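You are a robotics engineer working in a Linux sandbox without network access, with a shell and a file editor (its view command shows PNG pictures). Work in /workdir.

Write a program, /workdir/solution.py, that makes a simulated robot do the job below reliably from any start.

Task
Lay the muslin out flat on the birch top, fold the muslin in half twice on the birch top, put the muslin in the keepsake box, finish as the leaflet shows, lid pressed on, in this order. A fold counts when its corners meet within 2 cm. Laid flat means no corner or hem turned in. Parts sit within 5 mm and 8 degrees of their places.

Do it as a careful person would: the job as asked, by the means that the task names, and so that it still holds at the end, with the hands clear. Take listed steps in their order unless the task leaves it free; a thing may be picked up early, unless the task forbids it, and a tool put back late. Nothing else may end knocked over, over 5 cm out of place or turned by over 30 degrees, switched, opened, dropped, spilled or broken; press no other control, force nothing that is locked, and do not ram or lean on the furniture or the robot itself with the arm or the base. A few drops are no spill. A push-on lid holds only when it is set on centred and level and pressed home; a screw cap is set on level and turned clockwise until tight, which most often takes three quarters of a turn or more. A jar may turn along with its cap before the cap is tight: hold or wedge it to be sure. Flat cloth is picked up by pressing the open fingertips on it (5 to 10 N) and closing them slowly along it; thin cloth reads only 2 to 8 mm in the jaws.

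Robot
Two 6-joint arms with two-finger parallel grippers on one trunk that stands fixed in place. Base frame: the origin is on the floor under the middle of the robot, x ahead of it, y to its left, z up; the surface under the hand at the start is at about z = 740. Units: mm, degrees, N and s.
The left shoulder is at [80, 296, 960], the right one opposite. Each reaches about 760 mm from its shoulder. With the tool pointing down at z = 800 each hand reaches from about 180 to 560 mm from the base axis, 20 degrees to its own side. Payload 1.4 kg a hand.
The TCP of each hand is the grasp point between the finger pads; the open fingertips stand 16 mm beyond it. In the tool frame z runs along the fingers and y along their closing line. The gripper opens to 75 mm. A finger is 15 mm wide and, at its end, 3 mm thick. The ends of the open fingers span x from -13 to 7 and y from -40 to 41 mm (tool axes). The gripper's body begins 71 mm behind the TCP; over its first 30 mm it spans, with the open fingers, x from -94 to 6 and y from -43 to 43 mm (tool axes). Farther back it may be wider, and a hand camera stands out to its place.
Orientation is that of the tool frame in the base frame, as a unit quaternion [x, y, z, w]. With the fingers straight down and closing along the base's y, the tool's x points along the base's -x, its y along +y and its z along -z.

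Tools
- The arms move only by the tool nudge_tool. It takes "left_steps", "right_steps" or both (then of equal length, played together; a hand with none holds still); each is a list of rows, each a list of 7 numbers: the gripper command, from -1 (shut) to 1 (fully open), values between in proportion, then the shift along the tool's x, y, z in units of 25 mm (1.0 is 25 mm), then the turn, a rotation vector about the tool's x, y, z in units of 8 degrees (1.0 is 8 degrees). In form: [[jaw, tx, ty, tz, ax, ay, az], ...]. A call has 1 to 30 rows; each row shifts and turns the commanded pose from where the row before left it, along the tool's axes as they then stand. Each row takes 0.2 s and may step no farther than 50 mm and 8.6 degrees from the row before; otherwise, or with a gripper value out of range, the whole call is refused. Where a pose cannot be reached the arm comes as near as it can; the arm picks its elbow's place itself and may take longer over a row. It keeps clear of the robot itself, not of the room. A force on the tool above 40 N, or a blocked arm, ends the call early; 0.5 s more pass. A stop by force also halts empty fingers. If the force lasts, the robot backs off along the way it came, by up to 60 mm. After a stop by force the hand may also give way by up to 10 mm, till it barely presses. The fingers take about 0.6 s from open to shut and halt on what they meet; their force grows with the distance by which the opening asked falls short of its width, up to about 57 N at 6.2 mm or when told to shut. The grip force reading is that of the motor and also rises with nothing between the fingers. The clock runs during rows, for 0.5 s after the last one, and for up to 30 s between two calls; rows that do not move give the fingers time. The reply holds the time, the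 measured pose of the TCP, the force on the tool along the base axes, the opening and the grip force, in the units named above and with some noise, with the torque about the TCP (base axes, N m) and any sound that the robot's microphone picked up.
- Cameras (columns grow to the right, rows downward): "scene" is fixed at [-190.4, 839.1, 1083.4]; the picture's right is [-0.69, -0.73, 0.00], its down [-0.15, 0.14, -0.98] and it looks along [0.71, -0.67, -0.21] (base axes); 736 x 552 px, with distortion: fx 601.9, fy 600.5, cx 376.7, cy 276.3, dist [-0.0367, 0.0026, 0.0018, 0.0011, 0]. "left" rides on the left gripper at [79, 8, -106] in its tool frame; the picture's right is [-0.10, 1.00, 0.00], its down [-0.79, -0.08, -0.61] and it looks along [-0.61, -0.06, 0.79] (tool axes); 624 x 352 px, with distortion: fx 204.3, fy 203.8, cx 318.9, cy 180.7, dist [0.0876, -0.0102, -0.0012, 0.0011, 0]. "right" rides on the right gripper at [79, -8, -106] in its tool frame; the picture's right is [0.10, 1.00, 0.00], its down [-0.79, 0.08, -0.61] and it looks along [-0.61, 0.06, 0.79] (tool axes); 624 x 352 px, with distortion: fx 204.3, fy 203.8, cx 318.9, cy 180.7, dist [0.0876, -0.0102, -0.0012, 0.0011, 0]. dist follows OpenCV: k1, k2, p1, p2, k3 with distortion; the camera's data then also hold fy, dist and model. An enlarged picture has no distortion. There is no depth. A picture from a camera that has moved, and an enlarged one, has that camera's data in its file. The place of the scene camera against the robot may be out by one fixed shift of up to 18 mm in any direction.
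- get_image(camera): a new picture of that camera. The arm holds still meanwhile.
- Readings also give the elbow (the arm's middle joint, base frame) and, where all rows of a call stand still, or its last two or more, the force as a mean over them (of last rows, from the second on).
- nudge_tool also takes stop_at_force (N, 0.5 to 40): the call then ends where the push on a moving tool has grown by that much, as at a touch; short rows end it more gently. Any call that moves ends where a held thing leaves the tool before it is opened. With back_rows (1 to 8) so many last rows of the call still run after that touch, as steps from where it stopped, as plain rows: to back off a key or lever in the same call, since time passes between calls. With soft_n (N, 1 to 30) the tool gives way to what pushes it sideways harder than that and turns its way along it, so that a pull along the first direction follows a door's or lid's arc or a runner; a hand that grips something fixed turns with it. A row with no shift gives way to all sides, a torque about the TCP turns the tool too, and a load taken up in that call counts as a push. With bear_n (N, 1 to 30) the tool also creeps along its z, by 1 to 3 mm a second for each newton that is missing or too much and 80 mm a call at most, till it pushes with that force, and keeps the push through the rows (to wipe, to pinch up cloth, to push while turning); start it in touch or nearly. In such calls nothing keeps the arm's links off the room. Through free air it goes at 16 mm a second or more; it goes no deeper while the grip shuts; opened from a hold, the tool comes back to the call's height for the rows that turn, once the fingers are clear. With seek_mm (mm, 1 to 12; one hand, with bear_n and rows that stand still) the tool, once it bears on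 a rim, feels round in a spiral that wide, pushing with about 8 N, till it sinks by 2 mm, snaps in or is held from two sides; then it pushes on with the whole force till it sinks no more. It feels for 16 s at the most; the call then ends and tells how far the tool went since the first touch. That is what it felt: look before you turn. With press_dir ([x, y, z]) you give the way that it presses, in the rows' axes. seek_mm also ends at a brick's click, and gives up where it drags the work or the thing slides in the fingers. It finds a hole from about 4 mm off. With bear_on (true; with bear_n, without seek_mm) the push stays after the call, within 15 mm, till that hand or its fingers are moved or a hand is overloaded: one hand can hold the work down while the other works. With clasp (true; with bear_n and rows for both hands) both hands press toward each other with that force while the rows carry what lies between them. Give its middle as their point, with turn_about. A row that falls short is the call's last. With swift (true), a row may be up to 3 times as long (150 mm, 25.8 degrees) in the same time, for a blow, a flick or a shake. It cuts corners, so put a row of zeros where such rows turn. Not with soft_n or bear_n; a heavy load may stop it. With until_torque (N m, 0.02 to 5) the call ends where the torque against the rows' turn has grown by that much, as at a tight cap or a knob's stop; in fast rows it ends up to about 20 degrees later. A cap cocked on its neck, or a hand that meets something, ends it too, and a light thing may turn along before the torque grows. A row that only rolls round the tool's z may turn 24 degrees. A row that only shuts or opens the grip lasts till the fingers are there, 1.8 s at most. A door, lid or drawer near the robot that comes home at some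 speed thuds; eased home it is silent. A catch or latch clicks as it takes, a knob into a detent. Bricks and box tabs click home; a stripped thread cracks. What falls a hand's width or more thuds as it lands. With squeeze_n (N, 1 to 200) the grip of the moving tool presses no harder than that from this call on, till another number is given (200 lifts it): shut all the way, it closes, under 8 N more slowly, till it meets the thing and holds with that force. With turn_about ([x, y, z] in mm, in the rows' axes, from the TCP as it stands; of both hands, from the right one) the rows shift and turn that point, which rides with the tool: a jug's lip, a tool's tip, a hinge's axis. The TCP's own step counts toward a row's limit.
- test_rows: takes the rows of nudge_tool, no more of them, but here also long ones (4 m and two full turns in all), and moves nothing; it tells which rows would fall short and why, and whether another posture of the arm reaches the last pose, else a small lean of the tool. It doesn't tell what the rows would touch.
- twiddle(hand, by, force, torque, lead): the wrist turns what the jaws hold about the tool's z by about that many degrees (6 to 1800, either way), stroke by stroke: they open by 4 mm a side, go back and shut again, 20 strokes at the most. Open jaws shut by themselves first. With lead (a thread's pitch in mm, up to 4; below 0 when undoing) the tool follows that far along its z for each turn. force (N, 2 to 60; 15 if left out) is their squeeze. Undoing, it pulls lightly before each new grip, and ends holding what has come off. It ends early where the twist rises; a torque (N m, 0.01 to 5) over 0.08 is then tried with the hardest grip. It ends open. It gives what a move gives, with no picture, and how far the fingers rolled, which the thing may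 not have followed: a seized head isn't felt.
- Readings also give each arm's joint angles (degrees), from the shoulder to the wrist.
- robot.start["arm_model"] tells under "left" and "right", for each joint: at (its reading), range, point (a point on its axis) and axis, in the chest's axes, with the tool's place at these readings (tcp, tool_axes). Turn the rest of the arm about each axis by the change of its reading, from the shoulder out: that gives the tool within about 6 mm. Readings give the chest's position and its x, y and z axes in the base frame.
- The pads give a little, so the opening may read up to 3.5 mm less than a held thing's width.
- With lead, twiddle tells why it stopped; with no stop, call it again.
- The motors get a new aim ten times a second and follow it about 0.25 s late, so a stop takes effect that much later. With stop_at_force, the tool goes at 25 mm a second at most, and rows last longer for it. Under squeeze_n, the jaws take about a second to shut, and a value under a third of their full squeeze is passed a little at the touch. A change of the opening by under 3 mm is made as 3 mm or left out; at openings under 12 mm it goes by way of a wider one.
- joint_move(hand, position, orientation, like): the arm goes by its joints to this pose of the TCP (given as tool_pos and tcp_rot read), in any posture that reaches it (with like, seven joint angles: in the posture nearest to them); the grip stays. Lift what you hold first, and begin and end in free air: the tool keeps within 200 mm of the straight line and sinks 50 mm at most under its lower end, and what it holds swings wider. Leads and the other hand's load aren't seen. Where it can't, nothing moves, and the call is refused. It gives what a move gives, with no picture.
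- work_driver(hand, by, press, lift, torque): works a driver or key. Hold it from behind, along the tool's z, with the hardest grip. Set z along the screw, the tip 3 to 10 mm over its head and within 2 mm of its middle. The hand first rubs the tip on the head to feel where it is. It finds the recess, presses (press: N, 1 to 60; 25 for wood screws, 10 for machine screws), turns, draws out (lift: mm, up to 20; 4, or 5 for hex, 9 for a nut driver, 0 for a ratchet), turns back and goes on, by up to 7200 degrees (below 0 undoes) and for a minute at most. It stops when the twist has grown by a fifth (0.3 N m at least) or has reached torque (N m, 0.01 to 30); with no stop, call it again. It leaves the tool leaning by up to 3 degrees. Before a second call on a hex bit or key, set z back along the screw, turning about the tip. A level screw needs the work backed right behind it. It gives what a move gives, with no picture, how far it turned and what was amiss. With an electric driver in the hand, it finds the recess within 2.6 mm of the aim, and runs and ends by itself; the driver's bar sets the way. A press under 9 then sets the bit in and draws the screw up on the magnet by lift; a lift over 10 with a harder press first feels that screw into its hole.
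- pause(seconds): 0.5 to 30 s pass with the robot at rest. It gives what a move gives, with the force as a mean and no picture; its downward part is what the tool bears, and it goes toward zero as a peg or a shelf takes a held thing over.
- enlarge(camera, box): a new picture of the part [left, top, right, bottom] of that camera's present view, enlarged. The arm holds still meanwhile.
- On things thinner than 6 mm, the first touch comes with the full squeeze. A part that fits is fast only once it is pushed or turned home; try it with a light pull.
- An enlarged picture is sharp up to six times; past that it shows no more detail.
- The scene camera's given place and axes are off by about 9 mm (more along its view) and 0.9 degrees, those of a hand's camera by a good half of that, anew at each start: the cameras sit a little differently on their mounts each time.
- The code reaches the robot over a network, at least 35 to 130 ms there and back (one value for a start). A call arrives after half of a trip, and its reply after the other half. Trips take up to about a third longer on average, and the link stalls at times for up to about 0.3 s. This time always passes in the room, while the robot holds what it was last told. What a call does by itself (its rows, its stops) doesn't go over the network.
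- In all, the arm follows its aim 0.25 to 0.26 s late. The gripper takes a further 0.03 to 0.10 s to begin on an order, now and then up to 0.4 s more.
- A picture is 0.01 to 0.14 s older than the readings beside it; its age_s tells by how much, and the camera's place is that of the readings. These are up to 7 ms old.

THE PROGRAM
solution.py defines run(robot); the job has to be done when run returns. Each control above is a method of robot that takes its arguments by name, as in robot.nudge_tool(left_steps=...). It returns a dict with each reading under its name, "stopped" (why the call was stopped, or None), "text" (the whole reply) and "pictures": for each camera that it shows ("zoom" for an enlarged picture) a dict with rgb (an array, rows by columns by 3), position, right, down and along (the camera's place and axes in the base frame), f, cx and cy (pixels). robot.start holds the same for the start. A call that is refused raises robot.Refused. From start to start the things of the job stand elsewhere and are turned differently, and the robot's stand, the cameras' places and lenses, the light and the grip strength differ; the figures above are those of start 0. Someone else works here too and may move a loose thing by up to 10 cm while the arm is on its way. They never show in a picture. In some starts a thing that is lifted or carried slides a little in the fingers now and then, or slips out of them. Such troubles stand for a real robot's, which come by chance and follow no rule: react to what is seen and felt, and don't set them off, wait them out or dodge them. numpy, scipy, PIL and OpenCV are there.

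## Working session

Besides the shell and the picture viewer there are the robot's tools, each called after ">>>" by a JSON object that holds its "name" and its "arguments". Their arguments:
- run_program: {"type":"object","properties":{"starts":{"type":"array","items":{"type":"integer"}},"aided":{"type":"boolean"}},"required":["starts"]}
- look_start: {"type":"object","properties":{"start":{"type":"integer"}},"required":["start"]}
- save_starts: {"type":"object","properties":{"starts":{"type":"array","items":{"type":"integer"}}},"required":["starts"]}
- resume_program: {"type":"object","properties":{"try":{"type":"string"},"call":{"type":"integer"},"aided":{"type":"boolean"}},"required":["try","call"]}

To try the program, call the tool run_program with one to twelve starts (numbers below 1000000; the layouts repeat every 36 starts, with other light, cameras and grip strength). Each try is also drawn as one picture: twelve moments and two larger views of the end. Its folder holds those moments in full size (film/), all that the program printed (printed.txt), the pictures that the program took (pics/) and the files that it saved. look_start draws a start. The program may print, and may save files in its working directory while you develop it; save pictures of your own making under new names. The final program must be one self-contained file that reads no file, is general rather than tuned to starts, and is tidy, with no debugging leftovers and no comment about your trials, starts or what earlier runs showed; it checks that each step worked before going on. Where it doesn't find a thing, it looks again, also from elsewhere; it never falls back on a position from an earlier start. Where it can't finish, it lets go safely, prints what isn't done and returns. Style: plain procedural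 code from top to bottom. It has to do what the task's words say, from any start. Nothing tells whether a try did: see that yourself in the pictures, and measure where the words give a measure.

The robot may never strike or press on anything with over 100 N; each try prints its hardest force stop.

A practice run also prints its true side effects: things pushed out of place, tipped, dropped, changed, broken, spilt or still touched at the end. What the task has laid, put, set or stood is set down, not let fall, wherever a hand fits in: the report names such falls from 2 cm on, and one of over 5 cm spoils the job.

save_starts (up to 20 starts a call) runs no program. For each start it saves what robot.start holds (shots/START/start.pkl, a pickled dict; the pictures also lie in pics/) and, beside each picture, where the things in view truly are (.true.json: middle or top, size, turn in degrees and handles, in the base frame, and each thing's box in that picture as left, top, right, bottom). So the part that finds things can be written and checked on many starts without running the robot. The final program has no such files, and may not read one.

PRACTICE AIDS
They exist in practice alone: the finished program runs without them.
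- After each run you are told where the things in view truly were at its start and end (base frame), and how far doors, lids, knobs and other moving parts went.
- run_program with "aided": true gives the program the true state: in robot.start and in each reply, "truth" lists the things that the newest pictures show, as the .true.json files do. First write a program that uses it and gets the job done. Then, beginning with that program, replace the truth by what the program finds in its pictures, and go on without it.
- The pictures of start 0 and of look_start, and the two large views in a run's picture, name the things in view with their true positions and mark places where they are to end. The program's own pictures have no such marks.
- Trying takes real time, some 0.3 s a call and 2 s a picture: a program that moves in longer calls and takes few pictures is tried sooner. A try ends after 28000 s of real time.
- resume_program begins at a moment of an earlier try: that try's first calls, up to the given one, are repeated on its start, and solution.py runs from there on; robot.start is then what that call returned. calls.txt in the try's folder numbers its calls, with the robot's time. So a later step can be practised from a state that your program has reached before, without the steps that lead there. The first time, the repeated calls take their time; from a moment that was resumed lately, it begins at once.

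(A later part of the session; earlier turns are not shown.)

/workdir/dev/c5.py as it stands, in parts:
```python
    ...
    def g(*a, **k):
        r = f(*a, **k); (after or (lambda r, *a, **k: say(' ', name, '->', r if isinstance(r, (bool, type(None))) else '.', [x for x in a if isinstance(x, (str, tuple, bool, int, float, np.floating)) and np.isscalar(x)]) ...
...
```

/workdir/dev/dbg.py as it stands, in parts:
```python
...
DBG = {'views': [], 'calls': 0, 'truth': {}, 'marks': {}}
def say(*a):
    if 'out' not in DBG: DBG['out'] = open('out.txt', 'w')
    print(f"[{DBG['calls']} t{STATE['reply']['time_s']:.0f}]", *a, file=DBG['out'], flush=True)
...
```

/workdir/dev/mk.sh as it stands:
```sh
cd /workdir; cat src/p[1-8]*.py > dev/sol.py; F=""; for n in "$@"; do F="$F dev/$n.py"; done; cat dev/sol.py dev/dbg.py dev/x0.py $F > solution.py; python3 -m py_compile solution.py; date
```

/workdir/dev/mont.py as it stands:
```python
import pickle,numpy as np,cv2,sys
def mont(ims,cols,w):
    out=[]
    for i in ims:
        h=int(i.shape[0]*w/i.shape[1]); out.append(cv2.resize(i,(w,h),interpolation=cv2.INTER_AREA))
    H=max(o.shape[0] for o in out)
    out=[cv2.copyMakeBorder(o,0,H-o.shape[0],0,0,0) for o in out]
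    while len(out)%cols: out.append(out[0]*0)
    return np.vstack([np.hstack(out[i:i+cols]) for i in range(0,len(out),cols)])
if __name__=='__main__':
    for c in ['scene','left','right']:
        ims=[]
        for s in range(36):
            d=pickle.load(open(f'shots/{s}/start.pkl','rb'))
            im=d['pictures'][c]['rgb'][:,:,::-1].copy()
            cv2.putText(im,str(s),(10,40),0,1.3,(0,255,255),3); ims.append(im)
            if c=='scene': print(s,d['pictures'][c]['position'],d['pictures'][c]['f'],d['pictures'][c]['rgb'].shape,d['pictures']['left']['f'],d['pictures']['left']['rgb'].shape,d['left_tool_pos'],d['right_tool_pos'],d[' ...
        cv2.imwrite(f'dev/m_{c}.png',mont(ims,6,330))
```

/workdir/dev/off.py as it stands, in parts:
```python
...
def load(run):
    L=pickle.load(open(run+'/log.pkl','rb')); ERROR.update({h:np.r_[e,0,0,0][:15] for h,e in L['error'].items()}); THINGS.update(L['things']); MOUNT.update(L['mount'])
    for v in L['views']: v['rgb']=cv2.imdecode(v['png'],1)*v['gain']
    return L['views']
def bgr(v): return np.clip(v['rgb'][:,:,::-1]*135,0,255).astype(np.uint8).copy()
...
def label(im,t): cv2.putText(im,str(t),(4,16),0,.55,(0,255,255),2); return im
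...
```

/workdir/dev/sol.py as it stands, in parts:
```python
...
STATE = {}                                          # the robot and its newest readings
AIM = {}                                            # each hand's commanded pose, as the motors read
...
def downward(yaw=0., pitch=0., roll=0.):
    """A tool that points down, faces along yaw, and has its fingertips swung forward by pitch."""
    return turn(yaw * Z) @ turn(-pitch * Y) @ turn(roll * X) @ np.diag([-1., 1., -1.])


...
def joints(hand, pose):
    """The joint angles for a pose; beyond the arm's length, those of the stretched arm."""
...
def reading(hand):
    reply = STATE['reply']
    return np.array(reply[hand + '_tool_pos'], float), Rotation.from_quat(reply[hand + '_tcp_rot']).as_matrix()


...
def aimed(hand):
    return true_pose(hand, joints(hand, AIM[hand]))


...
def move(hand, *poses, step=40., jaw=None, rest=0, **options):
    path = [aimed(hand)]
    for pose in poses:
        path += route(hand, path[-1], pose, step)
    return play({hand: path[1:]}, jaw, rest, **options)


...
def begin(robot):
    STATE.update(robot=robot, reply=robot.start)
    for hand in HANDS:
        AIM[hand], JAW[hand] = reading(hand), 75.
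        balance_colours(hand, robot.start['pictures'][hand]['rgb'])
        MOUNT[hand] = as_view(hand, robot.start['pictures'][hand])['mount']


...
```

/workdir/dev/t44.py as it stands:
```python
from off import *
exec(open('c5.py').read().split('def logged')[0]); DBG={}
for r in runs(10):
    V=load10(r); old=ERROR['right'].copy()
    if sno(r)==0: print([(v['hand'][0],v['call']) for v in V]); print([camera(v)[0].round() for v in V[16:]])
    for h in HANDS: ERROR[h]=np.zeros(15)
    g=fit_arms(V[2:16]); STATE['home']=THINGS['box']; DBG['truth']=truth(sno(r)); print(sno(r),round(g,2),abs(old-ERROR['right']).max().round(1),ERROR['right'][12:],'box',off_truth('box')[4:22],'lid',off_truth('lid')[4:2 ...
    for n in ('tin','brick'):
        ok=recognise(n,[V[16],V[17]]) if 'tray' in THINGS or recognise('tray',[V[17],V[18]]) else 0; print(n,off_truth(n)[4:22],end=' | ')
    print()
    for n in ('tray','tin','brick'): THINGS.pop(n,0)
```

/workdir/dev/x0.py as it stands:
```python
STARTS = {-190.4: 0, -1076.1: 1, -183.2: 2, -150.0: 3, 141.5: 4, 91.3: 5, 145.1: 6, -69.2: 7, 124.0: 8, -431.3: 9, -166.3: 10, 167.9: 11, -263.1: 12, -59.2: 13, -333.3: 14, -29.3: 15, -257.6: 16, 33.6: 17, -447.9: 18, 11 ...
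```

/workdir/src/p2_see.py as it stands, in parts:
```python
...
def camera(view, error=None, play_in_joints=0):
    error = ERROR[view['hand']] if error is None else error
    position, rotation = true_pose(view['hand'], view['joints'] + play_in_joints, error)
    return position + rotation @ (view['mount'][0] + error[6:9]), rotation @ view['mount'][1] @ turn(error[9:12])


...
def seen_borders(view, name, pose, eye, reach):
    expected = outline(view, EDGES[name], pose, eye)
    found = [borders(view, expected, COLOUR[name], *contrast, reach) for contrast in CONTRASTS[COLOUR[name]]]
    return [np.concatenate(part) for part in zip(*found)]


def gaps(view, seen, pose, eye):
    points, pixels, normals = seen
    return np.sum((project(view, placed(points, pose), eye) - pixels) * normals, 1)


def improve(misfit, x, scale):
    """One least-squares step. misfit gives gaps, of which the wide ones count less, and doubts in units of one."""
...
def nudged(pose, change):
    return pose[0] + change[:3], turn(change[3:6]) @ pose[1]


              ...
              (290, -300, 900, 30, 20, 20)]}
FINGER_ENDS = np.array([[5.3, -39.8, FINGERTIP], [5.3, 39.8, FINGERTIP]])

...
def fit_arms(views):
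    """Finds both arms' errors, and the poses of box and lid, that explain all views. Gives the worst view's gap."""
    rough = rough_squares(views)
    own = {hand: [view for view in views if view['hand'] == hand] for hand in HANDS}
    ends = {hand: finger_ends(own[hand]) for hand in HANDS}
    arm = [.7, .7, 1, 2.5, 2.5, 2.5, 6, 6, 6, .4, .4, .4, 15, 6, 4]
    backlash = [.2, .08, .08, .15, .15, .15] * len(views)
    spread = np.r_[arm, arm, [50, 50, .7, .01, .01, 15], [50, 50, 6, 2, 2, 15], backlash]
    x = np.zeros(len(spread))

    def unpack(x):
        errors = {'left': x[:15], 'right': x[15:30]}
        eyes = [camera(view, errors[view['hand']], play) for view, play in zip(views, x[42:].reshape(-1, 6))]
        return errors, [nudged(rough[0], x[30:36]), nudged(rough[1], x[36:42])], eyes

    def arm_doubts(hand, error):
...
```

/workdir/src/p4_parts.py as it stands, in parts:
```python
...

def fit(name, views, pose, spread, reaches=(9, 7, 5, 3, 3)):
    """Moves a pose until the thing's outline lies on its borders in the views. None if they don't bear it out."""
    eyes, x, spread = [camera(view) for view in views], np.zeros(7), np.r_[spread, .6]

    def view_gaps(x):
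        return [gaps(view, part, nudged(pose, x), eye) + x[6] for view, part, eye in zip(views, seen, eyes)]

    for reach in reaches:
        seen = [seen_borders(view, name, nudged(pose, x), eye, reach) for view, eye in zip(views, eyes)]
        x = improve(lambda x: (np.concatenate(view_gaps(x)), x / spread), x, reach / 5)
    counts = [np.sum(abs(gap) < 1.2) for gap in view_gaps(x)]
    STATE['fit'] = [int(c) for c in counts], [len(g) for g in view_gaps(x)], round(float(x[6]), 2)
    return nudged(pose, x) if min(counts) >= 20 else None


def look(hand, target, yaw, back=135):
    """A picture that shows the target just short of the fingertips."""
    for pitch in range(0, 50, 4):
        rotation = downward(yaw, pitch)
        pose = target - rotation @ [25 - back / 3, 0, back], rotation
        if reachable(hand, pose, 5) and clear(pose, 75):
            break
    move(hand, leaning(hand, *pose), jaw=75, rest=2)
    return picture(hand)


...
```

```bash
cd /workdir; python3 - <<'E'
p=open('src/p4_parts.py').read()
a=p.index("def fit("); b=p.index("def look(")
p=p[:a]+'''def fit(name, views, pose, spread, reaches=(9, 7, 5, 3, 3)):
    """Moves a pose until the thing's outline lies on its borders, in the last view's frame. None if they don't bear it out."""
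    spread = np.r_[spread, .5, 1.5 * np.tile(BACKLASH, len(views) - 1)]
    x = np.zeros(len(spread))

    def eyes(x):
        return [camera(view, None, play) for view, play in zip(views, [*x[7:].reshape(-1, 6), 0])]

    def view_gaps(x):
        return [gaps(view, part, nudged(pose, x), eye) + x[6] for view, part, eye in zip(views, seen, eyes(x))]

    for reach in reaches:
        seen = [seen_borders(view, name, nudged(pose, x), eye, reach) for view, eye in zip(views, eyes(x))]
        x = improve(lambda x: (np.concatenate(view_gaps(x)) if seen else 0, x / spread), x, reach / 5)
    counts = [np.sum(abs(gap) < 1.2) for gap in view_gaps(x)]
    STATE['fit'] = [int(c) for c in counts], [len(g) for g in view_gaps(x)], round(float(x[6]), 2)
    return nudged(pose, x) if counts[-1] >= 20 and sum(counts) >= 20 * len(views) else None


'''.replace(" if seen else 0","")+p[b:]
open('src/p4_parts.py','w').write(p)
p=open('src/p2_see.py').read()
p=p.replace("    backlash = [.2, .08, .08, .15, .15, .15] * len(views)\n","").replace("[50, 50, 6, 2, 2, 15], backlash]","[50, 50, 6, 2, 2, 15], BACKLASH * len(views)]").replace("FINGER_ENDS = np","BACKLASH = [.2, .08, .08, .15, .15, .15]\nFINGER_ENDS = np")
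open('src/p2_see.py','w').write(p)
E
bash dev/mk.sh x1 c5 e40; cd dev; python3 t44.py | cut -c70-
```

```text
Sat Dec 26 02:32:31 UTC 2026
2), ('l', 14), ('l', 16), ('r', 19), ('r', 21), ('r', 23), ('r', 25), ('r', 27), ('r', 29), ('r', 31), ('r', 34), ('r', 36), ('r', 38), ('r', 40), ('r', 42), ('l', 45), ('l', 47)]
357., -303.,  955.]), array([ 340., -137.,  972.]), array([ 382., -101., 1003.]), array([ 365.,  177., 1015.]), array([ 317.,  123., 1073.])]
4] y tin [-0.5 -5.7 -2.1] y | brick [ 1.1 -6.5 -4.5] y | 
y tin [-0.2 -5.5 -3. ] y | brick  | 
] y tin [-0.8 -4.8 -2.8] y | brick [ 0.8 -4.2 -3.2] y | 
.6] y tin [ 3.4 -3.8 -2.7] y | brick [ 2.7 -5.4 -4.3] y | 
y tin [-1.6 -3.6 -3.5] y | brick [-1.6 -3.4 -3.8] y | 
.5] y tin [ 0.2 -4.1 -3. ] y | brick [ 0.7 -3.8 -4.3] y | 
.3] y tin [ 1.4 -4.7 -1. ] y | brick [ 0.8 -4.  -3.7] y | 
.6] y tin [ 3.6 -6.  -2.7] y | brick [  6.9 -20.3  -3.2 | 
 -0.1] y tin  | brick [ 1.9 -4.1 -3.8] y | 
 -0.8] y tin [-1.5 -2.  -3. ] y | brick [-2.  -1.1  0.7] y | 
.3] y tin [-2.3 -3.7 -3. ] y | brick  | 
5] y tin [ 0.9 -3.9 -3.1] y | brick [ 0.5 -4.8 -2.8] y | 
```

>>> {"name": "run_program", "arguments": {"starts": [0,8,23,26], "aided": true}}

```text
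start 0: the program ran to its end; ended at 453 s after 405 calls; force stops 0; side effects: none; picture: runs/068_start0/film.png
truly, at the start (base frame, mm): muslin middle [444.0, 51.0, 758.0], its own corners [[354.0, 88.0, 747.0], [394.0, 5.0, 741.0], [508.0, -1.0, 742.0], [453.0, 124.0, 741.0]], 21% lying open; birch top top [536.0, -5.0, 740.0], turned -90.0 degrees; keepsake box inside top [375.0, 315.0, 744.0], turned -90.0 degrees; little tray middle [563.0, -230.0, 756.0], turned -98.0 degrees; tooth tin middle [582.0, -390.0, 757.0], turned 61.0 degrees; toy brick middle [463.0, -378.0, 758.0], turned -91.0 degrees; keepsake lid middle [376.0, -148.0, 769.0], turned -102.0 degrees; room light switch middle [300.0, -483.0, 1150.0], slid to -0.0 (shut 0.0, open 4.0); keepsake box middle [375.0, 315.0, 775.0], turned -90.0 degrees; lid board middle [434.0, -245.0, 743.0], turned -98.0 degrees
truly, at the end (base frame, mm): muslin middle [574.0, 78.0, 758.0], its own corners [[466.0, 68.0, 749.0], [541.0, -6.0, 743.0], [657.0, 61.0, 752.0], [554.0, 135.0, 741.0]], 22% lying open; birch top top [536.0, -5.0, 740.0], turned -90.0 degrees; keepsake lid middle [375.0, 315.0, 819.0], turned -90.0 degrees; keepsake box middle [375.0, 315.0, 775.0], turned -90.0 degrees; room light switch middle [300.0, -483.0, 1150.0], slid to -0.0 (shut 0.0, open 4.0); lid board middle [434.0, -245.0, 743.0], turned -98.0 degrees
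truly, parts that move: room light switch slides from 0 (shut) to 4 (open) mm: -0 at the start, -0 to -0 on the way, -0 at the end; pink kit box left side turns from 90 (shut) to 0 (open) degrees: -0 at the start, -0 to -0 on the way, -0 at the end; pink kit box left front ear turns from 90 (shut) to 0 (open) degrees: -0 at the start, -0 to -0 on the way, -0 at the end; pink kit box left back ear turns from 90 (shut) to 0 (open) degrees: 0 at the start, 0 to 0 on the way, 0 at the end; pink kit box front wall turns from 90 (shut) to 0 (open) degrees: -0 at the start, -0 to -0 on the way, -0 at the end; pink kit box back wall turns from 90 (shut) to 0 (open) degrees: -0 at the start, -0 to -0 on the way, -0 at the end; pink kit box inner wall turns from 90 (shut) to 0 (open) degrees: -0 at the start, -0 to -0 on the way, -0 at the end; pink kit box left lid wing turns from 90 (shut) to 0 (open) degrees: 0 at the start, 0 to 0 on the way, 0 at the end

start 8: the program ran to its end; ended at 417 s after 380 calls; force stops 0; side effects: none; picture: runs/068_start8/film.png
truly, at the start (base frame, mm): muslin middle [442.0, 42.0, 759.0], its own corners [[354.0, 62.0, 745.0], [389.0, 0.0, 741.0], [499.0, -11.0, 741.0], [450.0, 140.0, 741.0]], 22% lying open; birch top top [536.0, -5.0, 740.0], turned -90.0 degrees; keepsake box inside top [375.0, 315.0, 744.0], turned -90.0 degrees; little tray middle [590.0, -187.0, 756.0], turned 88.0 degrees; tooth tin middle [554.0, -401.0, 758.0], turned -119.0 degrees; toy brick middle [599.0, -337.0, 758.0], turned -117.0 degrees; keepsake lid middle [413.0, -205.0, 769.0], turned 0.0 degrees; keepsake box middle [375.0, 315.0, 775.0], turned -90.0 degrees; lid board middle [461.0, -268.0, 743.0], turned -91.0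 degrees
truly, at the end (base frame, mm): muslin middle [569.0, 77.0, 758.0], its own corners [[458.0, 53.0, 758.0], [565.0, 3.0, 741.0], [625.0, 66.0, 741.0], [512.0, 157.0, 750.0]], 25% lying open; birch top top [536.0, -5.0, 740.0], turned -90.0 degrees; keepsake lid middle [380.0, 318.0, 825.0], turned 1.0 degrees; keepsake box middle [375.0, 317.0, 775.0], turned -89.0 degrees; room light switch middle [300.0, -483.0, 1150.0], slid to -0.0 (shut 0.0, open 4.0); lid board middle [461.0, -268.0, 743.0], turned -91.0 degrees
truly, parts that move: room light switch slides from 0 (shut) to 4 (open) mm: -0 at the start, -0 to -0 on the way, -0 at the end

start 23: the program ran to its end; ended at 296 s after 273 calls; force stops 0; side effects: none; picture: runs/068_start23/film.png
truly, at the start (base frame, mm): muslin middle [514.0, 36.0, 760.0], its own corners [[420.0, 51.0, 746.0], [469.0, -14.0, 741.0], [594.0, -5.0, 742.0], [529.0, 127.0, 740.0]], 23% lying open; birch top top [536.0, -5.0, 740.0], turned -90.0 degrees; keepsake box inside top [375.0, 315.0, 744.0], turned -90.0 degrees; little tray middle [560.0, -224.0, 756.0], turned -92.0 degrees; tooth tin middle [559.0, -388.0, 758.0], turned -82.0 degrees; toy brick middle [362.0, -454.0, 756.0], turned 43.0 degrees; keepsake lid middle [371.0, -279.0, 769.0], turned -82.0 degrees; keepsake box middle [375.0, 315.0, 775.0], turned -90.0 degrees; lid board middle [422.0, -297.0, 743.0], turned -82.0 degrees
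truly, at the end (base frame, mm): muslin middle [575.0, 95.0, 757.0], its own corners [[470.0, 93.0, 741.0], [537.0, 24.0, 744.0], [650.0, 104.0, 741.0], [559.0, 186.0, 741.0]], 23% lying open; birch top top [536.0, -5.0, 740.0], turned -90.0 degrees; keepsake box inside top [374.0, 315.0, 744.0], turned -90.0 degrees; little tray middle [443.0, 315.0, 786.0], turned -90.0 degrees; tooth tin middle [445.0, 316.0, 792.0], turned -8.0 degrees; toy brick middle [362.0, -454.0, 756.0], turned 43.0 degrees; keepsake lid middle [310.0, -242.0, 768.0], turned -90.0 degrees; lid board middle [422.0, -297.0, 743.0], turned -82.0 degrees; keepsake box middle [374.0, 315.0, 775.0], turned -90.0 degrees; room light switch middle [300.0, -483.0, 1150.0], slid to -0.0 (shut 0.0, open 4.0)
truly, parts that move: room light switch slides from 0 (shut) to 4 (open) mm: -0 at the start, -0 to -0 on the way, -0 at the end
EXC RuntimeError: the brick lies out of reach

start 26: the program ran to its end; ended at 405 s after 363 calls; force stops 0; side effects: none; picture: runs/068_start26/film.png
truly, at the start (base frame, mm): muslin middle [486.0, 31.0, 763.0], its own corners [[399.0, 41.0, 744.0], [445.0, -4.0, 741.0], [539.0, -44.0, 748.0], [494.0, 129.0, 743.0]], 21% lying open; birch top top [536.0, -5.0, 740.0], turned -90.0 degrees; keepsake box inside top [375.0, 315.0, 744.0], turned -90.0 degrees; little tray middle [599.0, -212.0, 755.0], turned 87.0 degrees; tooth tin middle [599.0, -374.0, 757.0], turned -76.0 degrees; toy brick middle [502.0, -390.0, 758.0], turned -15.0 degrees; keepsake lid middle [388.0, -153.0, 769.0], turned 66.0 degrees; keepsake box middle [375.0, 315.0, 775.0], turned -90.0 degrees; lid board middle [433.0, -262.0, 743.0], turned -90.0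 degrees; pink baby t-shirt middle [741.0, 88.0, 770.0], its own corners (two of the hem, then the upper outer ends) [[681.0, 52.0, 742.0], [722.0, 73.0, 741.0], [817.0, 38.0, 744.0], [698.0, 179.0, 741.0]], the middle of its top edge [816.0, 132.0, 749.0], 24% lying open
truly, at the end (base frame, mm): muslin middle [578.0, 90.0, 756.0], its own corners [[486.0, 70.0, 741.0], [534.0, 38.0, 742.0], [658.0, 71.0, 741.0], [559.0, 194.0, 741.0]], 24% lying open; birch top top [536.0, -5.0, 740.0], turned -90.0 degrees; keepsake lid middle [375.0, 316.0, 819.0], turned 90.0 degrees; keepsake box middle [375.0, 316.0, 775.0], turned -90.0 degrees; lid board middle [433.0, -262.0, 743.0], turned -90.0 degrees
```

```bash
cd /workdir; cut -c1-210 runs/068_start0/out.txt; for s in 8 23 26; do echo == $s; grep -E "lowered|sought|PACKED|truth|False|!!|end;" runs/068_start$s/out.txt | cut -c1-200; done
```

```text
[36 t49]   recognise tray True 0.77 ([151, 147], [166, 155], -1.07) err [ 3.8 -8.4 -0.9] yaw 2.6 tilt 12/0
[40 t54]   recognise tin True 0.71 ([50, 60], [50, 60], -0.2) err [-0.2 -6.5 -2.3] yaw -1.1 tilt 12/16
[44 t58]   recognise brick True 1.0 ([90, 64], [90, 64], -0.52) err [-0.8 -6.6 -3.8] yaw -1.0 tilt 1/0
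[53 t79]  muslin (466,68,9) (541,-6,3) (657,61,12) (554,135,1) 0.22 802.0 {}
[57 t83]   recognise lid True 0.96 ([136, 135], [141, 135], 0.15) err [-1.5 -2.7 -1.8] yaw 0.3 tilt 2/2
[57 t83]    plan right lid [ 374.5 -150.5  786.7] [18.  0.  0.] err [-1.5 -2.7 -1.8] yaw 0.3 tilt 2/2 ([136, 135], [141, 135], 0.15)
[59 t85]    plan right lid [ 375.  -151.   786.2] [18.  0.  0.] err [-1.  -3.1 -2.3] yaw 0.0 tilt 2/2 ([136, 135, 102], [141, 135, 103], 0.2)
[66 t92]   take right lid True 26.7 [-1.6 -0.9 43.6]
[78 t104]   set_aside -> True ['right', 'lid']
[78 t104] MARK ready
[82 t108]   recognise tray True 0.59 ([142, 135], [150, 143], -1.12) err [ 5.  -5.7 -2.4] yaw 2.5 tilt 13/0
[82 t108]    plan right tray [ 558.2 -234.7  767.6] [-6.  5. -0.] err [ 5.  -5.7 -2.4] yaw 2.5 tilt 13/0 ([142, 135], [150, 143], -1.12)
[84 t111]    plan right tray [ 560.3 -233.7  767.7] [-6.  5. -0.] err [ 7.2 -4.8 -2.3] yaw 2.2 tilt 16/0 ([136, 135, 112], [151, 142, 137], -0.58)
[94 t120]   take right tray True 49.9 [-6.   1.2 22.6]
[106 t134]   set_aside -> True ['right', 'tray']
[111 t140]   recognise box True 0.99 ([131, 125], [133, 131], -0.05) err [-2.8  1.8  0.2] yaw 0.0 tilt 0/0
[111 t140] MARK tray
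[115 t146]   recognise tray True 0.89 ([137, 144], [168, 146], 0.1) err [-1.   1.6  1.1] yaw -0.2 tilt 3/2
[115 t146]    plan left tray [337.1  -0.2 768.1] [-2.  0.  0.] err [-1.   1.6  1.1] yaw -0.2 tilt 3/2 ([137, 144], [168, 146], 0.1)
[117 t148]    plan left tray [336.5  -0.6 768.5] [-2.  0.  0.] err [-1.5  1.2  1.5] yaw -0.0 tilt 3/2 ([129, 146, 132], [167, 149, 136], -0.03)
[125 t155]   take left tray True 49.9 [-8.1 -0.7 23.5]
[127 t156]    in hand tray True ([85], [85], -0.12) [-7.8 -0.3 23.4]
[132 t162]    in hand tray True ([144], [151], -0.21) [-7.4 -0.2 23.3]
[132 t162]    line [372.2 318.1 740.1] ([21], [21], -0.04) grasp [-7.4 -0.2 23.3] off [-0.9 -2.2 41.5] [-0.2  0.3  0.2]
[138 t166]    in hand tray True ([143], [146], -0.18) [-7.7  0.1 23.1]
[138 t166]    line [372.2 316.4 740.4] ([20], [20], 0.18) grasp [-7.7  0.1 23.1] off [ 0.7  1.6 41.1] [ 0.  -0.1 -0.3]
[144 t170]    in hand tray True ([145], [149], -0.15) [-7.7 -0.5 23.4]
[144 t170]    line [372.2 315.3 740.5] ([21], [21], 0.07) grasp [-7.7 -0.5 23.4] off [ 0.2  0.7 41.2] [0.  0.  0.3]
[153 t178]    lowered -0.3 [ 0.7  0.3 -0.1]
[154 t178]     truth tray [70.  0. 11.] -90.0 1 [776.0, 797.0] box [375.0, 315.0, 775.0] -90.0
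[157 t182]   pack -> True ['tray']
[159 t183]     PACKED tray [70.  0. 11.] -90.0 0 [776.0, 796.0] box [375.0, 315.0, 775.0] -90.0
[164 t190]   recognise tin True 0.7 ([60, 60], [60, 60], -0.31) err [-2.4 -6.8 -2.3] yaw -0.9 tilt 13/16
[164 t190]    plan right tin [ 577.  -396.1  771. ] [-15.  10.   0.] err [-2.4 -6.8 -2.3] yaw -0.9 tilt 13/16 ([60, 60], [60, 60], -0.31)
[166 t192]    plan right tin [ 577.2 -392.3  769.7] [-15.  15.   0.] err [-0.9 -3.4 -3.3] yaw -0.8 tilt 15/16 ([60, 60, 60], [60, 60, 60], -0.1)
[177 t203]   take right tin True 39.4 [ 6.  -0.8 25. ]
[189 t218]   set_aside -> True ['right', 'tin']
[194 t224]   recognise box True 0.83 ([129, 135], [135, 144], 0.04) err [-2.2  1.8  0. ] yaw 0.1 tilt 0/0
[194 t224] MARK tin
[198 t229]   recognise tin True 0.93 ([60, 60], [60, 60], -0.11) err [-1.7  0.8  3.5] yaw -5.0 tilt 0/0
[198 t229]    plan left tin [352.3   2.8 772. ] [-15.   0.   0.] err [-1.7  0.8  3.5] yaw -5.0 tilt 0/0 ([60, 60], [60, 60], -0.11)
[200 t231]    plan left tin [352.2   3.4 771.7] [-15.   0.   0.] err [-1.8  1.4  3.2] yaw -5.0 tilt 0/0 ([60, 60, 60], [60, 60, 60], -0.12)
[209 t240]   take left tin False 66.7 [ 2.7  0.9 44.8]
[209 t240]   pack -> False ['tin']
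[213 t244]   recognise tin True 0.93 ([60, 60], [60, 60], -0.14) err [-1.8  1.   3.6] yaw -5.0 tilt 1/0
[213 t244]    plan left tin [352.2   3.  772.1] [-15.   0.   0.] err [-1.8  1.   3.6] yaw -5.0 tilt 1/0 ([60, 60], [60, 60], -0.14)
[215 t246]    plan left tin [352.5   3.3 771.5] [-15.   0.   0.] err [-1.5  1.3  3. ] yaw -5.0 tilt 0/0 ([60, 60, 60], [60, 60, 60], -0.11)
[225 t257]   take left tin False 66.7 [ 0.6  0.2 39.2]
[225 t257]   pack -> False ['tin']
[229 t261]   recognise tin True 0.93 ([60, 60], [60, 60], -0.08) err [-2.4  1.2  3.7] yaw -4.0 tilt 1/0
[229 t261]    plan left tin [347.6 -20.8 772.2] [-15.   0.   0.] err [-2.4  1.2  3.7] yaw -4.0 tilt 1/0 ([60, 60], [60, 60], -0.08)
[231 t263]    plan left tin [346.2 -22.3 771.2] [-15.   0.   0.] err [-3.8 -0.3  2.7] yaw -4.0 tilt 1/0 ([60, 60, 60], [60, 60, 60], -0.08)
[241 t272]   take left tin True 39.4 [-1.  -0.8 26.9]
[243 t273]    in hand tin True ([41], [41], -0.11) [-2.5 -0.6 27.5]
[250 t282]    in hand tin False ([12], [16], 0.03) [-2.5 -0.6 27.5]
[250 t282]    line [372.8 317.4 740.2] ([56], [57], 0.13) grasp [-2.5 -0.6 27.5] off [-0.   0.3 24.3] [0.1 0.1 0. ]
[257 t288]    lowered 0.1 [0.7 0.  0.1]
[258 t288]     truth tin [70. -2. 18.] 153.0 2 [779.0, 806.0] box [375.0, 315.0, 775.0] -90.0
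[261 t291]   pack -> True ['tin']
[263 t293]     PACKED tin [69. -2. 17.] 153.0 0 [780.0, 805.0] box [375.0, 315.0, 775.0] -90.0
[268 t299]   recognise brick True 1.0 ([90, 90], [90, 90], -0.6) err [-1.8 -3.8 -3.4] yaw -0.3 tilt 1/0
[268 t299]    plan right brick [ 461.2 -381.8  770.6] [-1.  0.  0.] err [-1.8 -3.8 -3.4] yaw -0.3 tilt 1/0 ([90, 90], [90, 90], -0.6)
[270 t301]    plan right brick [ 461.2 -381.6  769.6] [-1.  0.  0.] err [-1.8 -3.6 -4.4] yaw -0.3 tilt 1/0 ([90, 90, 90], [90, 90, 90], -0.48)
[278 t308]   take right brick True 23.9 [-2.1 -0.4 25.1]
[291 t323]   set_aside -> True ['right', 'brick']
[296 t329]   recognise box True 0.83 ([127, 126], [134, 135], 0.03) err [-2.4  1.9  0.1] yaw 0.0 tilt 0/0
[296 t329] MARK brick
[300 t335]   recognise brick True 0.98 ([89, 89], [89, 90], -0.64) err [-1.1  1.4  2.3] yaw 0.6 tilt 1/0
[300 t335]    plan left brick [349.9   3.4 770.3] [46.  0.  0.] err [-1.1  1.4  2.3] yaw 0.6 tilt 1/0 ([89, 89], [89, 90], -0.64)
[302 t338]    plan left brick [349.4   2.7 768.9] [45.  0.  0.] err [-1.6  0.7  0.9] yaw 0.3 tilt 1/0 ([90, 90, 89], [90, 90, 89], -0.47)
[310 t345]   take left brick True 23.9 [-0.6  0.  28.9]
[312 t346]    in hand brick True ([55], [58], -0.03) [ 0.1  0.7 30.4]
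[317 t353]    in hand brick True ([75], [77], -0.03) [-0.3  0.3 31.6]
[317 t353]    line [373.1 317.7 740.1] ([51], [51], -0.02) grasp [-0.3  0.3 31.6] off [-0.1 -0.9 25.7] [0.6 1.  0.4]
[323 t357]    in hand brick True ([65], [68], 0.05) [-0.7 -0.1 32.5]
[323 t357]    line [373.2 317.3 740.3] ([49], [49], 0.15) grasp [-0.7 -0.1 32.5] off [-0.1 -0.5 23.5] [-0.1 -0.   0.7]
[329 t362]    lowered 5.8 [1.6 0.2 5.9]
[330 t362]     truth brick [68. 79. 26.] -90.0 4 [787.0, 815.0] box [375.0, 315.0, 775.0] -90.0
[331 t362]   !! nudge_tool ['the left tool went since the first touch: [-0.3, -0.9, -0.1]'] ['_run_module_as_main', '_run_code', '<genexpr>', 'g', 'pack'] ('left', array([12.9, 41.3, 89.2, 46.2,  0.3, 12.9]), a
[332 t380]    sought [ 1.3 -1.9  7. ]
[333 t380]     truth brick [67. 78. 26.] -90.0 4 [788.0, 815.0] box [375.0, 315.0, 775.0] -90.0
[336 t383]   pack -> True ['brick']
[338 t385]     PACKED brick [67. 79. 21.] -90.0 23 [780.0, 812.0] box [375.0, 315.0, 775.0] -90.0
[343 t390]   recognise lid True 0.83 ([147, 140], [148, 142], 0.47) err [-0.7 -3.3 -1.1] yaw 0.2 tilt 1/0
[343 t390]    plan right lid [ 310.3 -244.3  787.4] [15.  0.  0.] err [-0.7 -3.3 -1.1] yaw 0.2 tilt 1/0 ([147, 140], [148, 142], 0.47)
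[345 t392]    plan right lid [ 309.8 -243.   787.7] [15.  0.  0.] err [-1.2 -2.  -0.8] yaw 0.2 tilt 1/0 ([147, 140, 97], [148, 142, 97], 0.29)
[353 t400]   take right lid True 26.4 [-0.4 -0.6 41.6]
[366 t413]   set_aside -> True ['right', 'lid']
[371 t420]   recognise box True 0.84 ([129, 120], [134, 132], 0.02) err [-2.6  2.1  0.1] yaw 0.0 tilt 0/0
[371 t420] MARK lid
[375 t425]   recognise lid True 0.9 ([125, 137], [126, 141], 0.07) err [-4.1  0.7 -0.2] yaw -0.3 tilt 2/2
[375 t425]    plan left lid [348.9   1.8 786.3] [-15.   0.   0.] err [-4.1  0.7 -0.2] yaw -0.3 tilt 2/2 ([125, 137], [126, 141], 0.07)
[377 t427]    plan left lid [350.7   2.8 786.4] [-15.   0.   0.] err [-2.3  1.7 -0.1] yaw -0.1 tilt 2/2 ([125, 137, 84], [126, 141, 85], 0.09)
[384 t433]   take left lid True 26.4 [-0.3 -1.5 43.1]
[386 t434]    in hand lid True ([77], [77], -0.0) [-0.6 -1.5 43.3]
[391 t440]    in hand lid True ([79], [79], 0.01) [-0.6 -1.2 43.1]
[391 t440]    line None ([0], [0], 0.0) grasp [-0.6 -1.2 43.1] off [ 0.  -0.7 23.8] [-0.1 -0.1  0. ]
[398 t446]    lowered -0.5 [ 1.2  0.8 -0.5]
[399 t446]     truth lid [-1.  0. 44.] -90.0 0 [794.0, 843.0] box [375.0, 315.0, 775.0] -90.0
[402 t450]   pack -> True ['lid']
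[404 t451]     PACKED lid [ 0.  0. 44.] -90.0 0 [795.0, 843.0] box [375.0, 315.0, 775.0] -90.0
[405 t453] end; real 431
== 8
[94 t115]   take right tray False 75.0 [ 0.7 -0.1 41. ]
[94 t115]   set_aside -> False ['right', 'tray']
[169 t187]    lowered 0.3 [1.1 0.5 0.6]
[170 t187]     truth tray [70.  1. 12.] 90.0 3 [776.0, 798.0] box [375.0, 315.0, 775.0] -90.0
[175 t192]     PACKED tray [69.  1. 11.] 90.0 0 [776.0, 796.0] box [375.0, 315.0, 775.0] -90.0
[226 t249]    in hand tin False ([14], [18], 0.03) [-3.3 -0.6 30.8]
[234 t255]    lowered -0.2 [-0.  -0.2 -0.2]
[235 t255]     truth tin [69.  1. 17.] -44.0 0 [780.0, 805.0] box [375.0, 315.0, 775.0] -90.0
[240 t260]     PACKED tin [69.  1. 17.] -44.0 0 [780.0, 805.0] box [375.0, 315.0, 775.0] -90.0
[299 t324]    lowered -2.4 [-0.7 -0.1 -2.5]
[300 t324]     truth brick [67. 82. 17.] -90.0 1 [779.0, 804.0] box [375.0, 315.0, 775.0] -90.0
[305 t329]     PACKED brick [66. 81. 17.] -89.0 0 [780.0, 804.0] box [375.0, 317.0, 775.0] -89.0
[370 t393]    lowered 13.9 [ 8.2  0.6 14. ]
[371 t393]     truth lid [ 4.  1. 58.] 1.0 0 [810.0, 857.0] box [375.0, 317.0, 775.0] -89.0
[372 t393]   !! nudge_tool ['the left tool went since the first touch: [-0.1, -0.4, -0.4]'] ['_run_module_as_main', '_run_code', '<genexpr>', 'g', 'pack'] ('left', array([  1.3,  24.9, 109.7,  44.9,  
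[373 t411]    sought [ 9.2  1.8 14.5]
[374 t411]     truth lid [ 4.  1. 58.] 1.0 0 [810.0, 857.0] box [375.0, 317.0, 775.0] -89.0
[379 t416]     PACKED lid [ 5.  1. 50.] 1.0 4 [793.0, 857.0] box [375.0, 317.0, 775.0] -89.0
[380 t417] end; real 399
== 23
[44 t59]   recognise brick False 0.46 ([0, 0], [0, 0], 0.0) 
[152 t177]    lowered -0.3 [1.6 0.1 0.1]
[153 t177]     truth tray [69.  0. 12.] -90.0 2 [776.0, 798.0] box [375.0, 315.0, 775.0] -90.0
[158 t181]     PACKED tray [69.  0. 11.] -90.0 0 [776.0, 796.0] box [374.0, 315.0, 775.0] -90.0
[208 t237]   take left tin False 67.0 [ 2.4  1.3 38.9]
[208 t237]   pack -> False ['tin']
[223 t252]   take left tin False 67.3 [ 2.5 -0.1 44.7]
[223 t252]   pack -> False ['tin']
[243 t272]    in hand tin False ([13], [17], 0.02) [-2.2  0.1 29.9]
[249 t276]    in hand tin False ([11], [16], 0.02) [-2.2  0.1 29.9]
[254 t279]    in hand tin False ([12], [16], 0.02) [-2.2  0.1 29.9]
[262 t286]    lowered 0.5 [0.7 0.4 0.5]
[263 t286]     truth tin [71.  1. 18.] -8.0 1 [780.0, 806.0] box [374.0, 315.0, 775.0] -90.0
[268 t291]     PACKED tin [71.  1. 17.] -8.0 0 [780.0, 805.0] box [374.0, 315.0, 775.0] -90.0
[272 t294]   !! nudge_tool ['the right forearm leant on something, up to 33 N', 'stopped in row 6 (right hand): the arm was blocked (forearm on something outside); the commanded pose is now the measur
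[273 t296] end; real 292
== 26
[141 t168]    lowered -0.9 [ 0.2  0.5 -0.9]
[142 t168]     truth tray [70.  0. 11.] 90.0 0 [776.0, 796.0] box [375.0, 315.0, 775.0] -90.0
[147 t174]     PACKED tray [69.  0. 11.] 90.0 0 [776.0, 796.0] box [375.0, 315.0, 775.0] -90.0
[162 t191]   take right tin False 66.4 [15.  -1.3 41.7]
[162 t191]   set_aside -> False ['right', 'tin']
[213 t249]    in hand tin False ([12], [16], 0.02) [-1.2 -1.  31.1]
[215 t250]    in hand tin False ([10], [14], 0.02) [-1.2 -1.  31.1]
[222 t256]    lowered -0.2 [ 0.9 -0.3 -0.2]
[223 t256]     truth tin [70.  0. 17.] -20.0 1 [779.0, 805.0] box [375.0, 315.0, 775.0] -90.0
[228 t261]     PACKED tin [69.  0. 17.] -20.0 0 [780.0, 805.0] box [375.0, 315.0, 775.0] -90.0
[291 t330]    lowered -2.6 [-1.5  0.3 -2.7]
[292 t330]     truth brick [68. 80. 17.] -90.0 1 [779.0, 804.0] box [375.0, 315.0, 775.0] -90.0
[297 t336]     PACKED brick [67. 81. 17.] -90.0 0 [780.0, 804.0] box [375.0, 316.0, 775.0] -90.0
[356 t398]    lowered -0.6 [ 0.6  0.4 -0.6]
[357 t398]     truth lid [ 0.  0. 44.] 90.0 0 [795.0, 842.0] box [375.0, 316.0, 775.0] -90.0
[358 t398]   !! nudge_tool ['heard: snap'] ['<genexpr>', 'g', 'pack', 'release', 'grip'] ('left', array([  0.8,  24.9, 111.6,  41.1,  -0.3,  15. ]), array([ -0.9,  23.2,   0. , 109.7,  44.4,  90.3, -1
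[362 t403]     PACKED lid [ 0.  0. 44.] 90.0 0 [795.0, 842.0] box [375.0, 316.0, 775.0] -90.0
[363 t404] end; real 331
```

```bash
cd /workdir
sed -n '/MARK lid/,$p' runs/068_start8/out.txt | cut -c1-200; tail -12 runs/068_start23/out.txt | cut -c1-400; cd dev; cat > vp.py <<'E'
from off import *
# vp.py RUN_startN:call,call,... N   pictures taken at these calls
ims=[]
for a in sys.argv[1:-1]:
    r,cs=a.split(':'); V=load('../runs/'+r)
    for c in map(int,cs.split(',')):
        v=min(V,key=lambda v:abs(v['call']-c)); ims.append(label(cv2.resize(bgr(v),(624,352)),f"{r} {v['call']} {v['hand']} {v['tag'][-1]}"))
N=int(sys.argv[-1]); cv2.imwrite('a.png',mont(ims,N,min(624,1380//N)))
E
python3 vp.py 068_start0:80,82,84,132,159,243,250,263,317,338,391 068_start23:44 3
```

```text
[339 t364] MARK lid
[343 t369]   recognise lid True 0.9 ([126, 131], [128, 137], -0.12) err [-1.5  0.6  2.7] yaw -0.2 tilt 1/0
[343 t369]    plan left lid [350.5   1.6 785.2] [-15.   0.   0.] err [-1.5  0.6  2.7] yaw -0.2 tilt 1/0 ([126, 131], [128, 137], -0.12)
[345 t371]    plan left lid [351.3   1.9 784.6] [-15.   0.   0.] err [-0.7  0.9  2.1] yaw -0.2 tilt 1/0 ([126, 131, 89], [128, 137, 89], -0.02)
[353 t379]   take left lid True 26.5 [-0.4 -0.6 41.1]
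[355 t380]    in hand lid True ([79], [79], -0.0) [-0.3  0.4 41.3]
[360 t386]    in hand lid True ([77], [77], -0.01) [ 0.5  0.1 41.7]
[360 t386]    line None ([1], [1], -0.01) grasp [ 0.5  0.1 41.7] off [-0.8 -0.4 22.3] [-0.3  0.1 -0.2]
[366 t390]    in hand lid True ([78], [78], 0.01) [-0.6  0.4 41.2]
[366 t390]    line None ([1], [1], -0.05) grasp [-0.6  0.4 41.2] off [-0.2 -0.1 22.6] [0.1 0.1 0.1]
[370 t393]    lowered 13.9 [ 8.2  0.6 14. ]
[371 t393]     truth lid [ 4.  1. 58.] 1.0 0 [810.0, 857.0] box [375.0, 317.0, 775.0] -89.0
[372 t393]   !! nudge_tool ['the left tool went since the first touch: [-0.1, -0.4, -0.4]'] ['_run_module_as_main', '_run_code', '<genexpr>', 'g', 'pack'] ('left', array([  1.3,  24.9, 109.7,  44.9,  
[373 t411]    sought [ 9.2  1.8 14.5]
[374 t411]     truth lid [ 4.  1. 58.] 1.0 0 [810.0, 857.0] box [375.0, 317.0, 775.0] -89.0
[377 t414]   pack -> True ['lid']
[379 t416]     PACKED lid [ 5.  1. 50.] 1.0 4 [793.0, 857.0] box [375.0, 317.0, 775.0] -89.0
[380 t417] end; real 399
  File "solution.py", line 1409, in g
    r = f(*a, **k); (after or (lambda r, *a, **k: say(' ', name, '->', r if isinstance(r, (bool, type(None))) else '.', [x for x in a if isinstance(x, (str, tuple, bool, int, float, np.floating)) and np.isscalar(x)])))(r, *a, **k); return r
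  File "solution.py", line 1196, in take
    grasp = plan(hand, name, goal, final)[0]
            ~~~~^^^^^^^^^^^^^^^^^^^^^^^^^
  File "solution.py", line 1409, in g
    r = f(*a, **k); (after or (lambda r, *a, **k: say(' ', name, '->', r if isinstance(r, (bool, type(None))) else '.', [x for x in a if isinstance(x, (str, tuple, bool, int, float, np.floating)) and np.isscalar(x)])))(r, *a, **k); return r
  File "solution.py", line 1170, in plan
    raise RuntimeError(f'the {name} lies out of reach')
RuntimeError: the brick lies out of reach

[273 t296] end; real 292
```

View /workdir/dev/a.png

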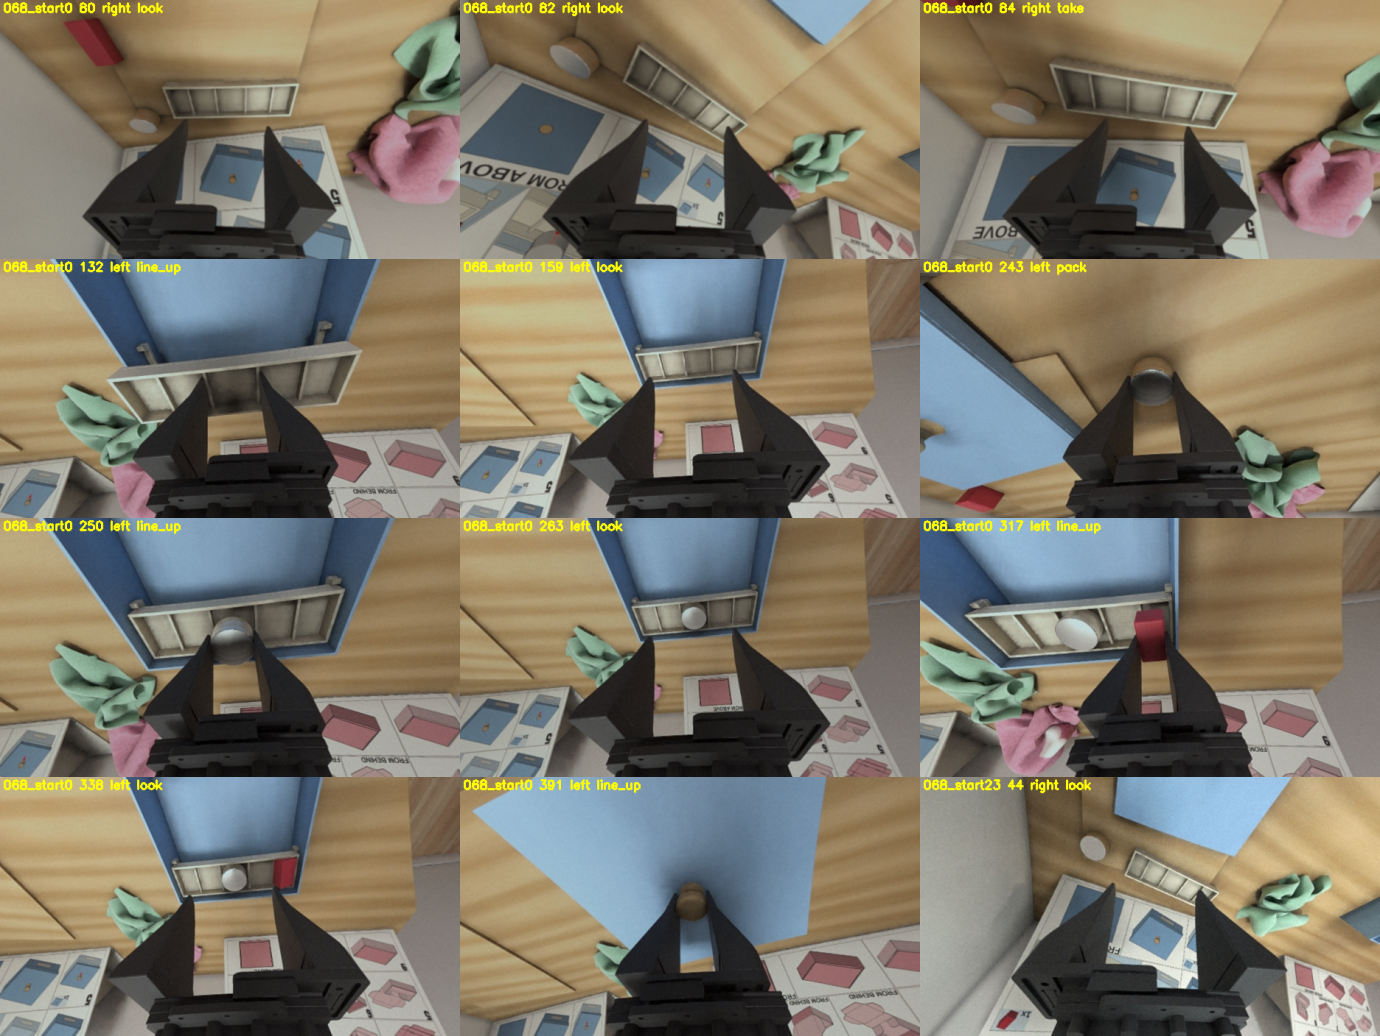

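```bash
cd /workdir; cat > dev/e41.py <<'E'
def main(robot):
    begin(robot); h = 'left'; g = np.random.default_rng(1); D = DBG['extra'] = []
    base = np.array([410., 315, 860]); move(h, (base, downward()), rest=1)
    for i in range(70):
        p = aimed(h)[0] + g.normal(size=3) * [4, 4, 5] + (base - aimed(h)[0]) * .1
        move(h, (p, downward(*g.normal(size=3) * .5)), step=12); D.append((joints(h, AIM[h]), joints(h, reading(h))))
        if i % 10 == 9:
            STATE['reply'] = robot.pause(seconds=1); say('creep', (joints(h, reading(h)) - D[-1][1]) * 100)
E
bash dev/mk.sh x1 e41
```

```text
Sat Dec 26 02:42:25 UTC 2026
```

>>> {"name": "run_program", "arguments": {"starts": [8,23], "aided": true}}

```text
start 8: the program ran to its end; ended at 66 s after 78 calls; force stops 0; side effects: none; picture: runs/069_start8/film.png
truly, at the start (base frame, mm): muslin middle [442.0, 42.0, 759.0], its own corners [[354.0, 62.0, 745.0], [389.0, 0.0, 741.0], [499.0, -11.0, 741.0], [450.0, 140.0, 741.0]], 22% lying open; birch top top [536.0, -5.0, 740.0], turned -90.0 degrees; keepsake box inside top [375.0, 315.0, 744.0], turned -90.0 degrees; little tray middle [590.0, -187.0, 756.0], turned 88.0 degrees; tooth tin middle [554.0, -401.0, 758.0], turned -119.0 degrees; toy brick middle [599.0, -337.0, 758.0], turned -117.0 degrees; keepsake lid middle [413.0, -205.0, 769.0], turned 0.0 degrees; keepsake box middle [375.0, 315.0, 775.0], turned -90.0 degrees; lid board middle [461.0, -268.0, 743.0], turned -91.0 degrees
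truly, at the end (base frame, mm): muslin middle [442.0, 42.0, 759.0], its own corners [[354.0, 62.0, 745.0], [389.0, 0.0, 741.0], [499.0, -11.0, 741.0], [450.0, 140.0, 741.0]], 22% lying open; birch top top [536.0, -5.0, 740.0], turned -90.0 degrees; keepsake box inside top [375.0, 315.0, 744.0], turned -90.0 degrees; little tray middle [590.0, -187.0, 756.0], turned 88.0 degrees; tooth tin middle [554.0, -401.0, 758.0], turned -119.0 degrees; toy brick middle [599.0, -337.0, 758.0], turned -117.0 degrees; keepsake lid middle [413.0, -205.0, 769.0], turned 0.0 degrees; keepsake box middle [375.0, 315.0, 775.0], turned -90.0 degrees; lid board middle [461.0, -268.0, 743.0], turned -91.0 degrees; leaflet middle [749.0, 470.0, 873.0], turned -90.0 degrees; pink baby t-shirt middle [741.0, 88.0, 770.0], its own corners (two of the hem, then the upper outer ends) [[681.0, 52.0, 742.0], [722.0, 73.0, 741.0], [817.0, 38.0, 744.0], [698.0, 179.0, 741.0]], the middle of its top edge [816.0, 132.0, 749.0], 24% lying open

start 23: the program ran to its end; ended at 68 s after 78 calls; force stops 0; side effects: none; picture: runs/069_start23/film.png
truly, at the start (base frame, mm): muslin middle [514.0, 36.0, 760.0], its own corners [[420.0, 51.0, 746.0], [469.0, -14.0, 741.0], [594.0, -5.0, 742.0], [529.0, 127.0, 740.0]], 23% lying open; birch top top [536.0, -5.0, 740.0], turned -90.0 degrees; keepsake box inside top [375.0, 315.0, 744.0], turned -90.0 degrees; little tray middle [560.0, -224.0, 756.0], turned -92.0 degrees; tooth tin middle [559.0, -388.0, 758.0], turned -82.0 degrees; toy brick middle [362.0, -454.0, 756.0], turned 43.0 degrees; keepsake lid middle [371.0, -279.0, 769.0], turned -82.0 degrees; keepsake box middle [375.0, 315.0, 775.0], turned -90.0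 degrees; lid board middle [422.0, -297.0, 743.0], turned -82.0 degrees
truly, at the end (base frame, mm): muslin middle [514.0, 36.0, 760.0], its own corners [[420.0, 51.0, 746.0], [469.0, -14.0, 741.0], [594.0, -5.0, 742.0], [529.0, 127.0, 740.0]], 23% lying open; birch top top [536.0, -5.0, 740.0], turned -90.0 degrees; keepsake box inside top [375.0, 315.0, 744.0], turned -90.0 degrees; little tray middle [560.0, -224.0, 756.0], turned -92.0 degrees; tooth tin middle [559.0, -388.0, 758.0], turned -82.0 degrees; toy brick middle [362.0, -454.0, 756.0], turned 43.0 degrees; keepsake lid middle [371.0, -279.0, 769.0], turned -82.0 degrees; keepsake box middle [375.0, 315.0, 775.0], turned -90.0 degrees; lid board middle [422.0, -297.0, 743.0], turned -82.0 degrees; leaflet middle [749.0, 470.0, 873.0], turned -90.0 degrees; pink baby t-shirt middle [741.0, 88.0, 770.0], its own corners (two of the hem, then the upper outer ends) [[681.0, 52.0, 742.0], [722.0, 73.0, 741.0], [817.0, 38.0, 744.0], [698.0, 179.0, 741.0]], the middle of its top edge [816.0, 132.0, 749.0], 24% lying open
```

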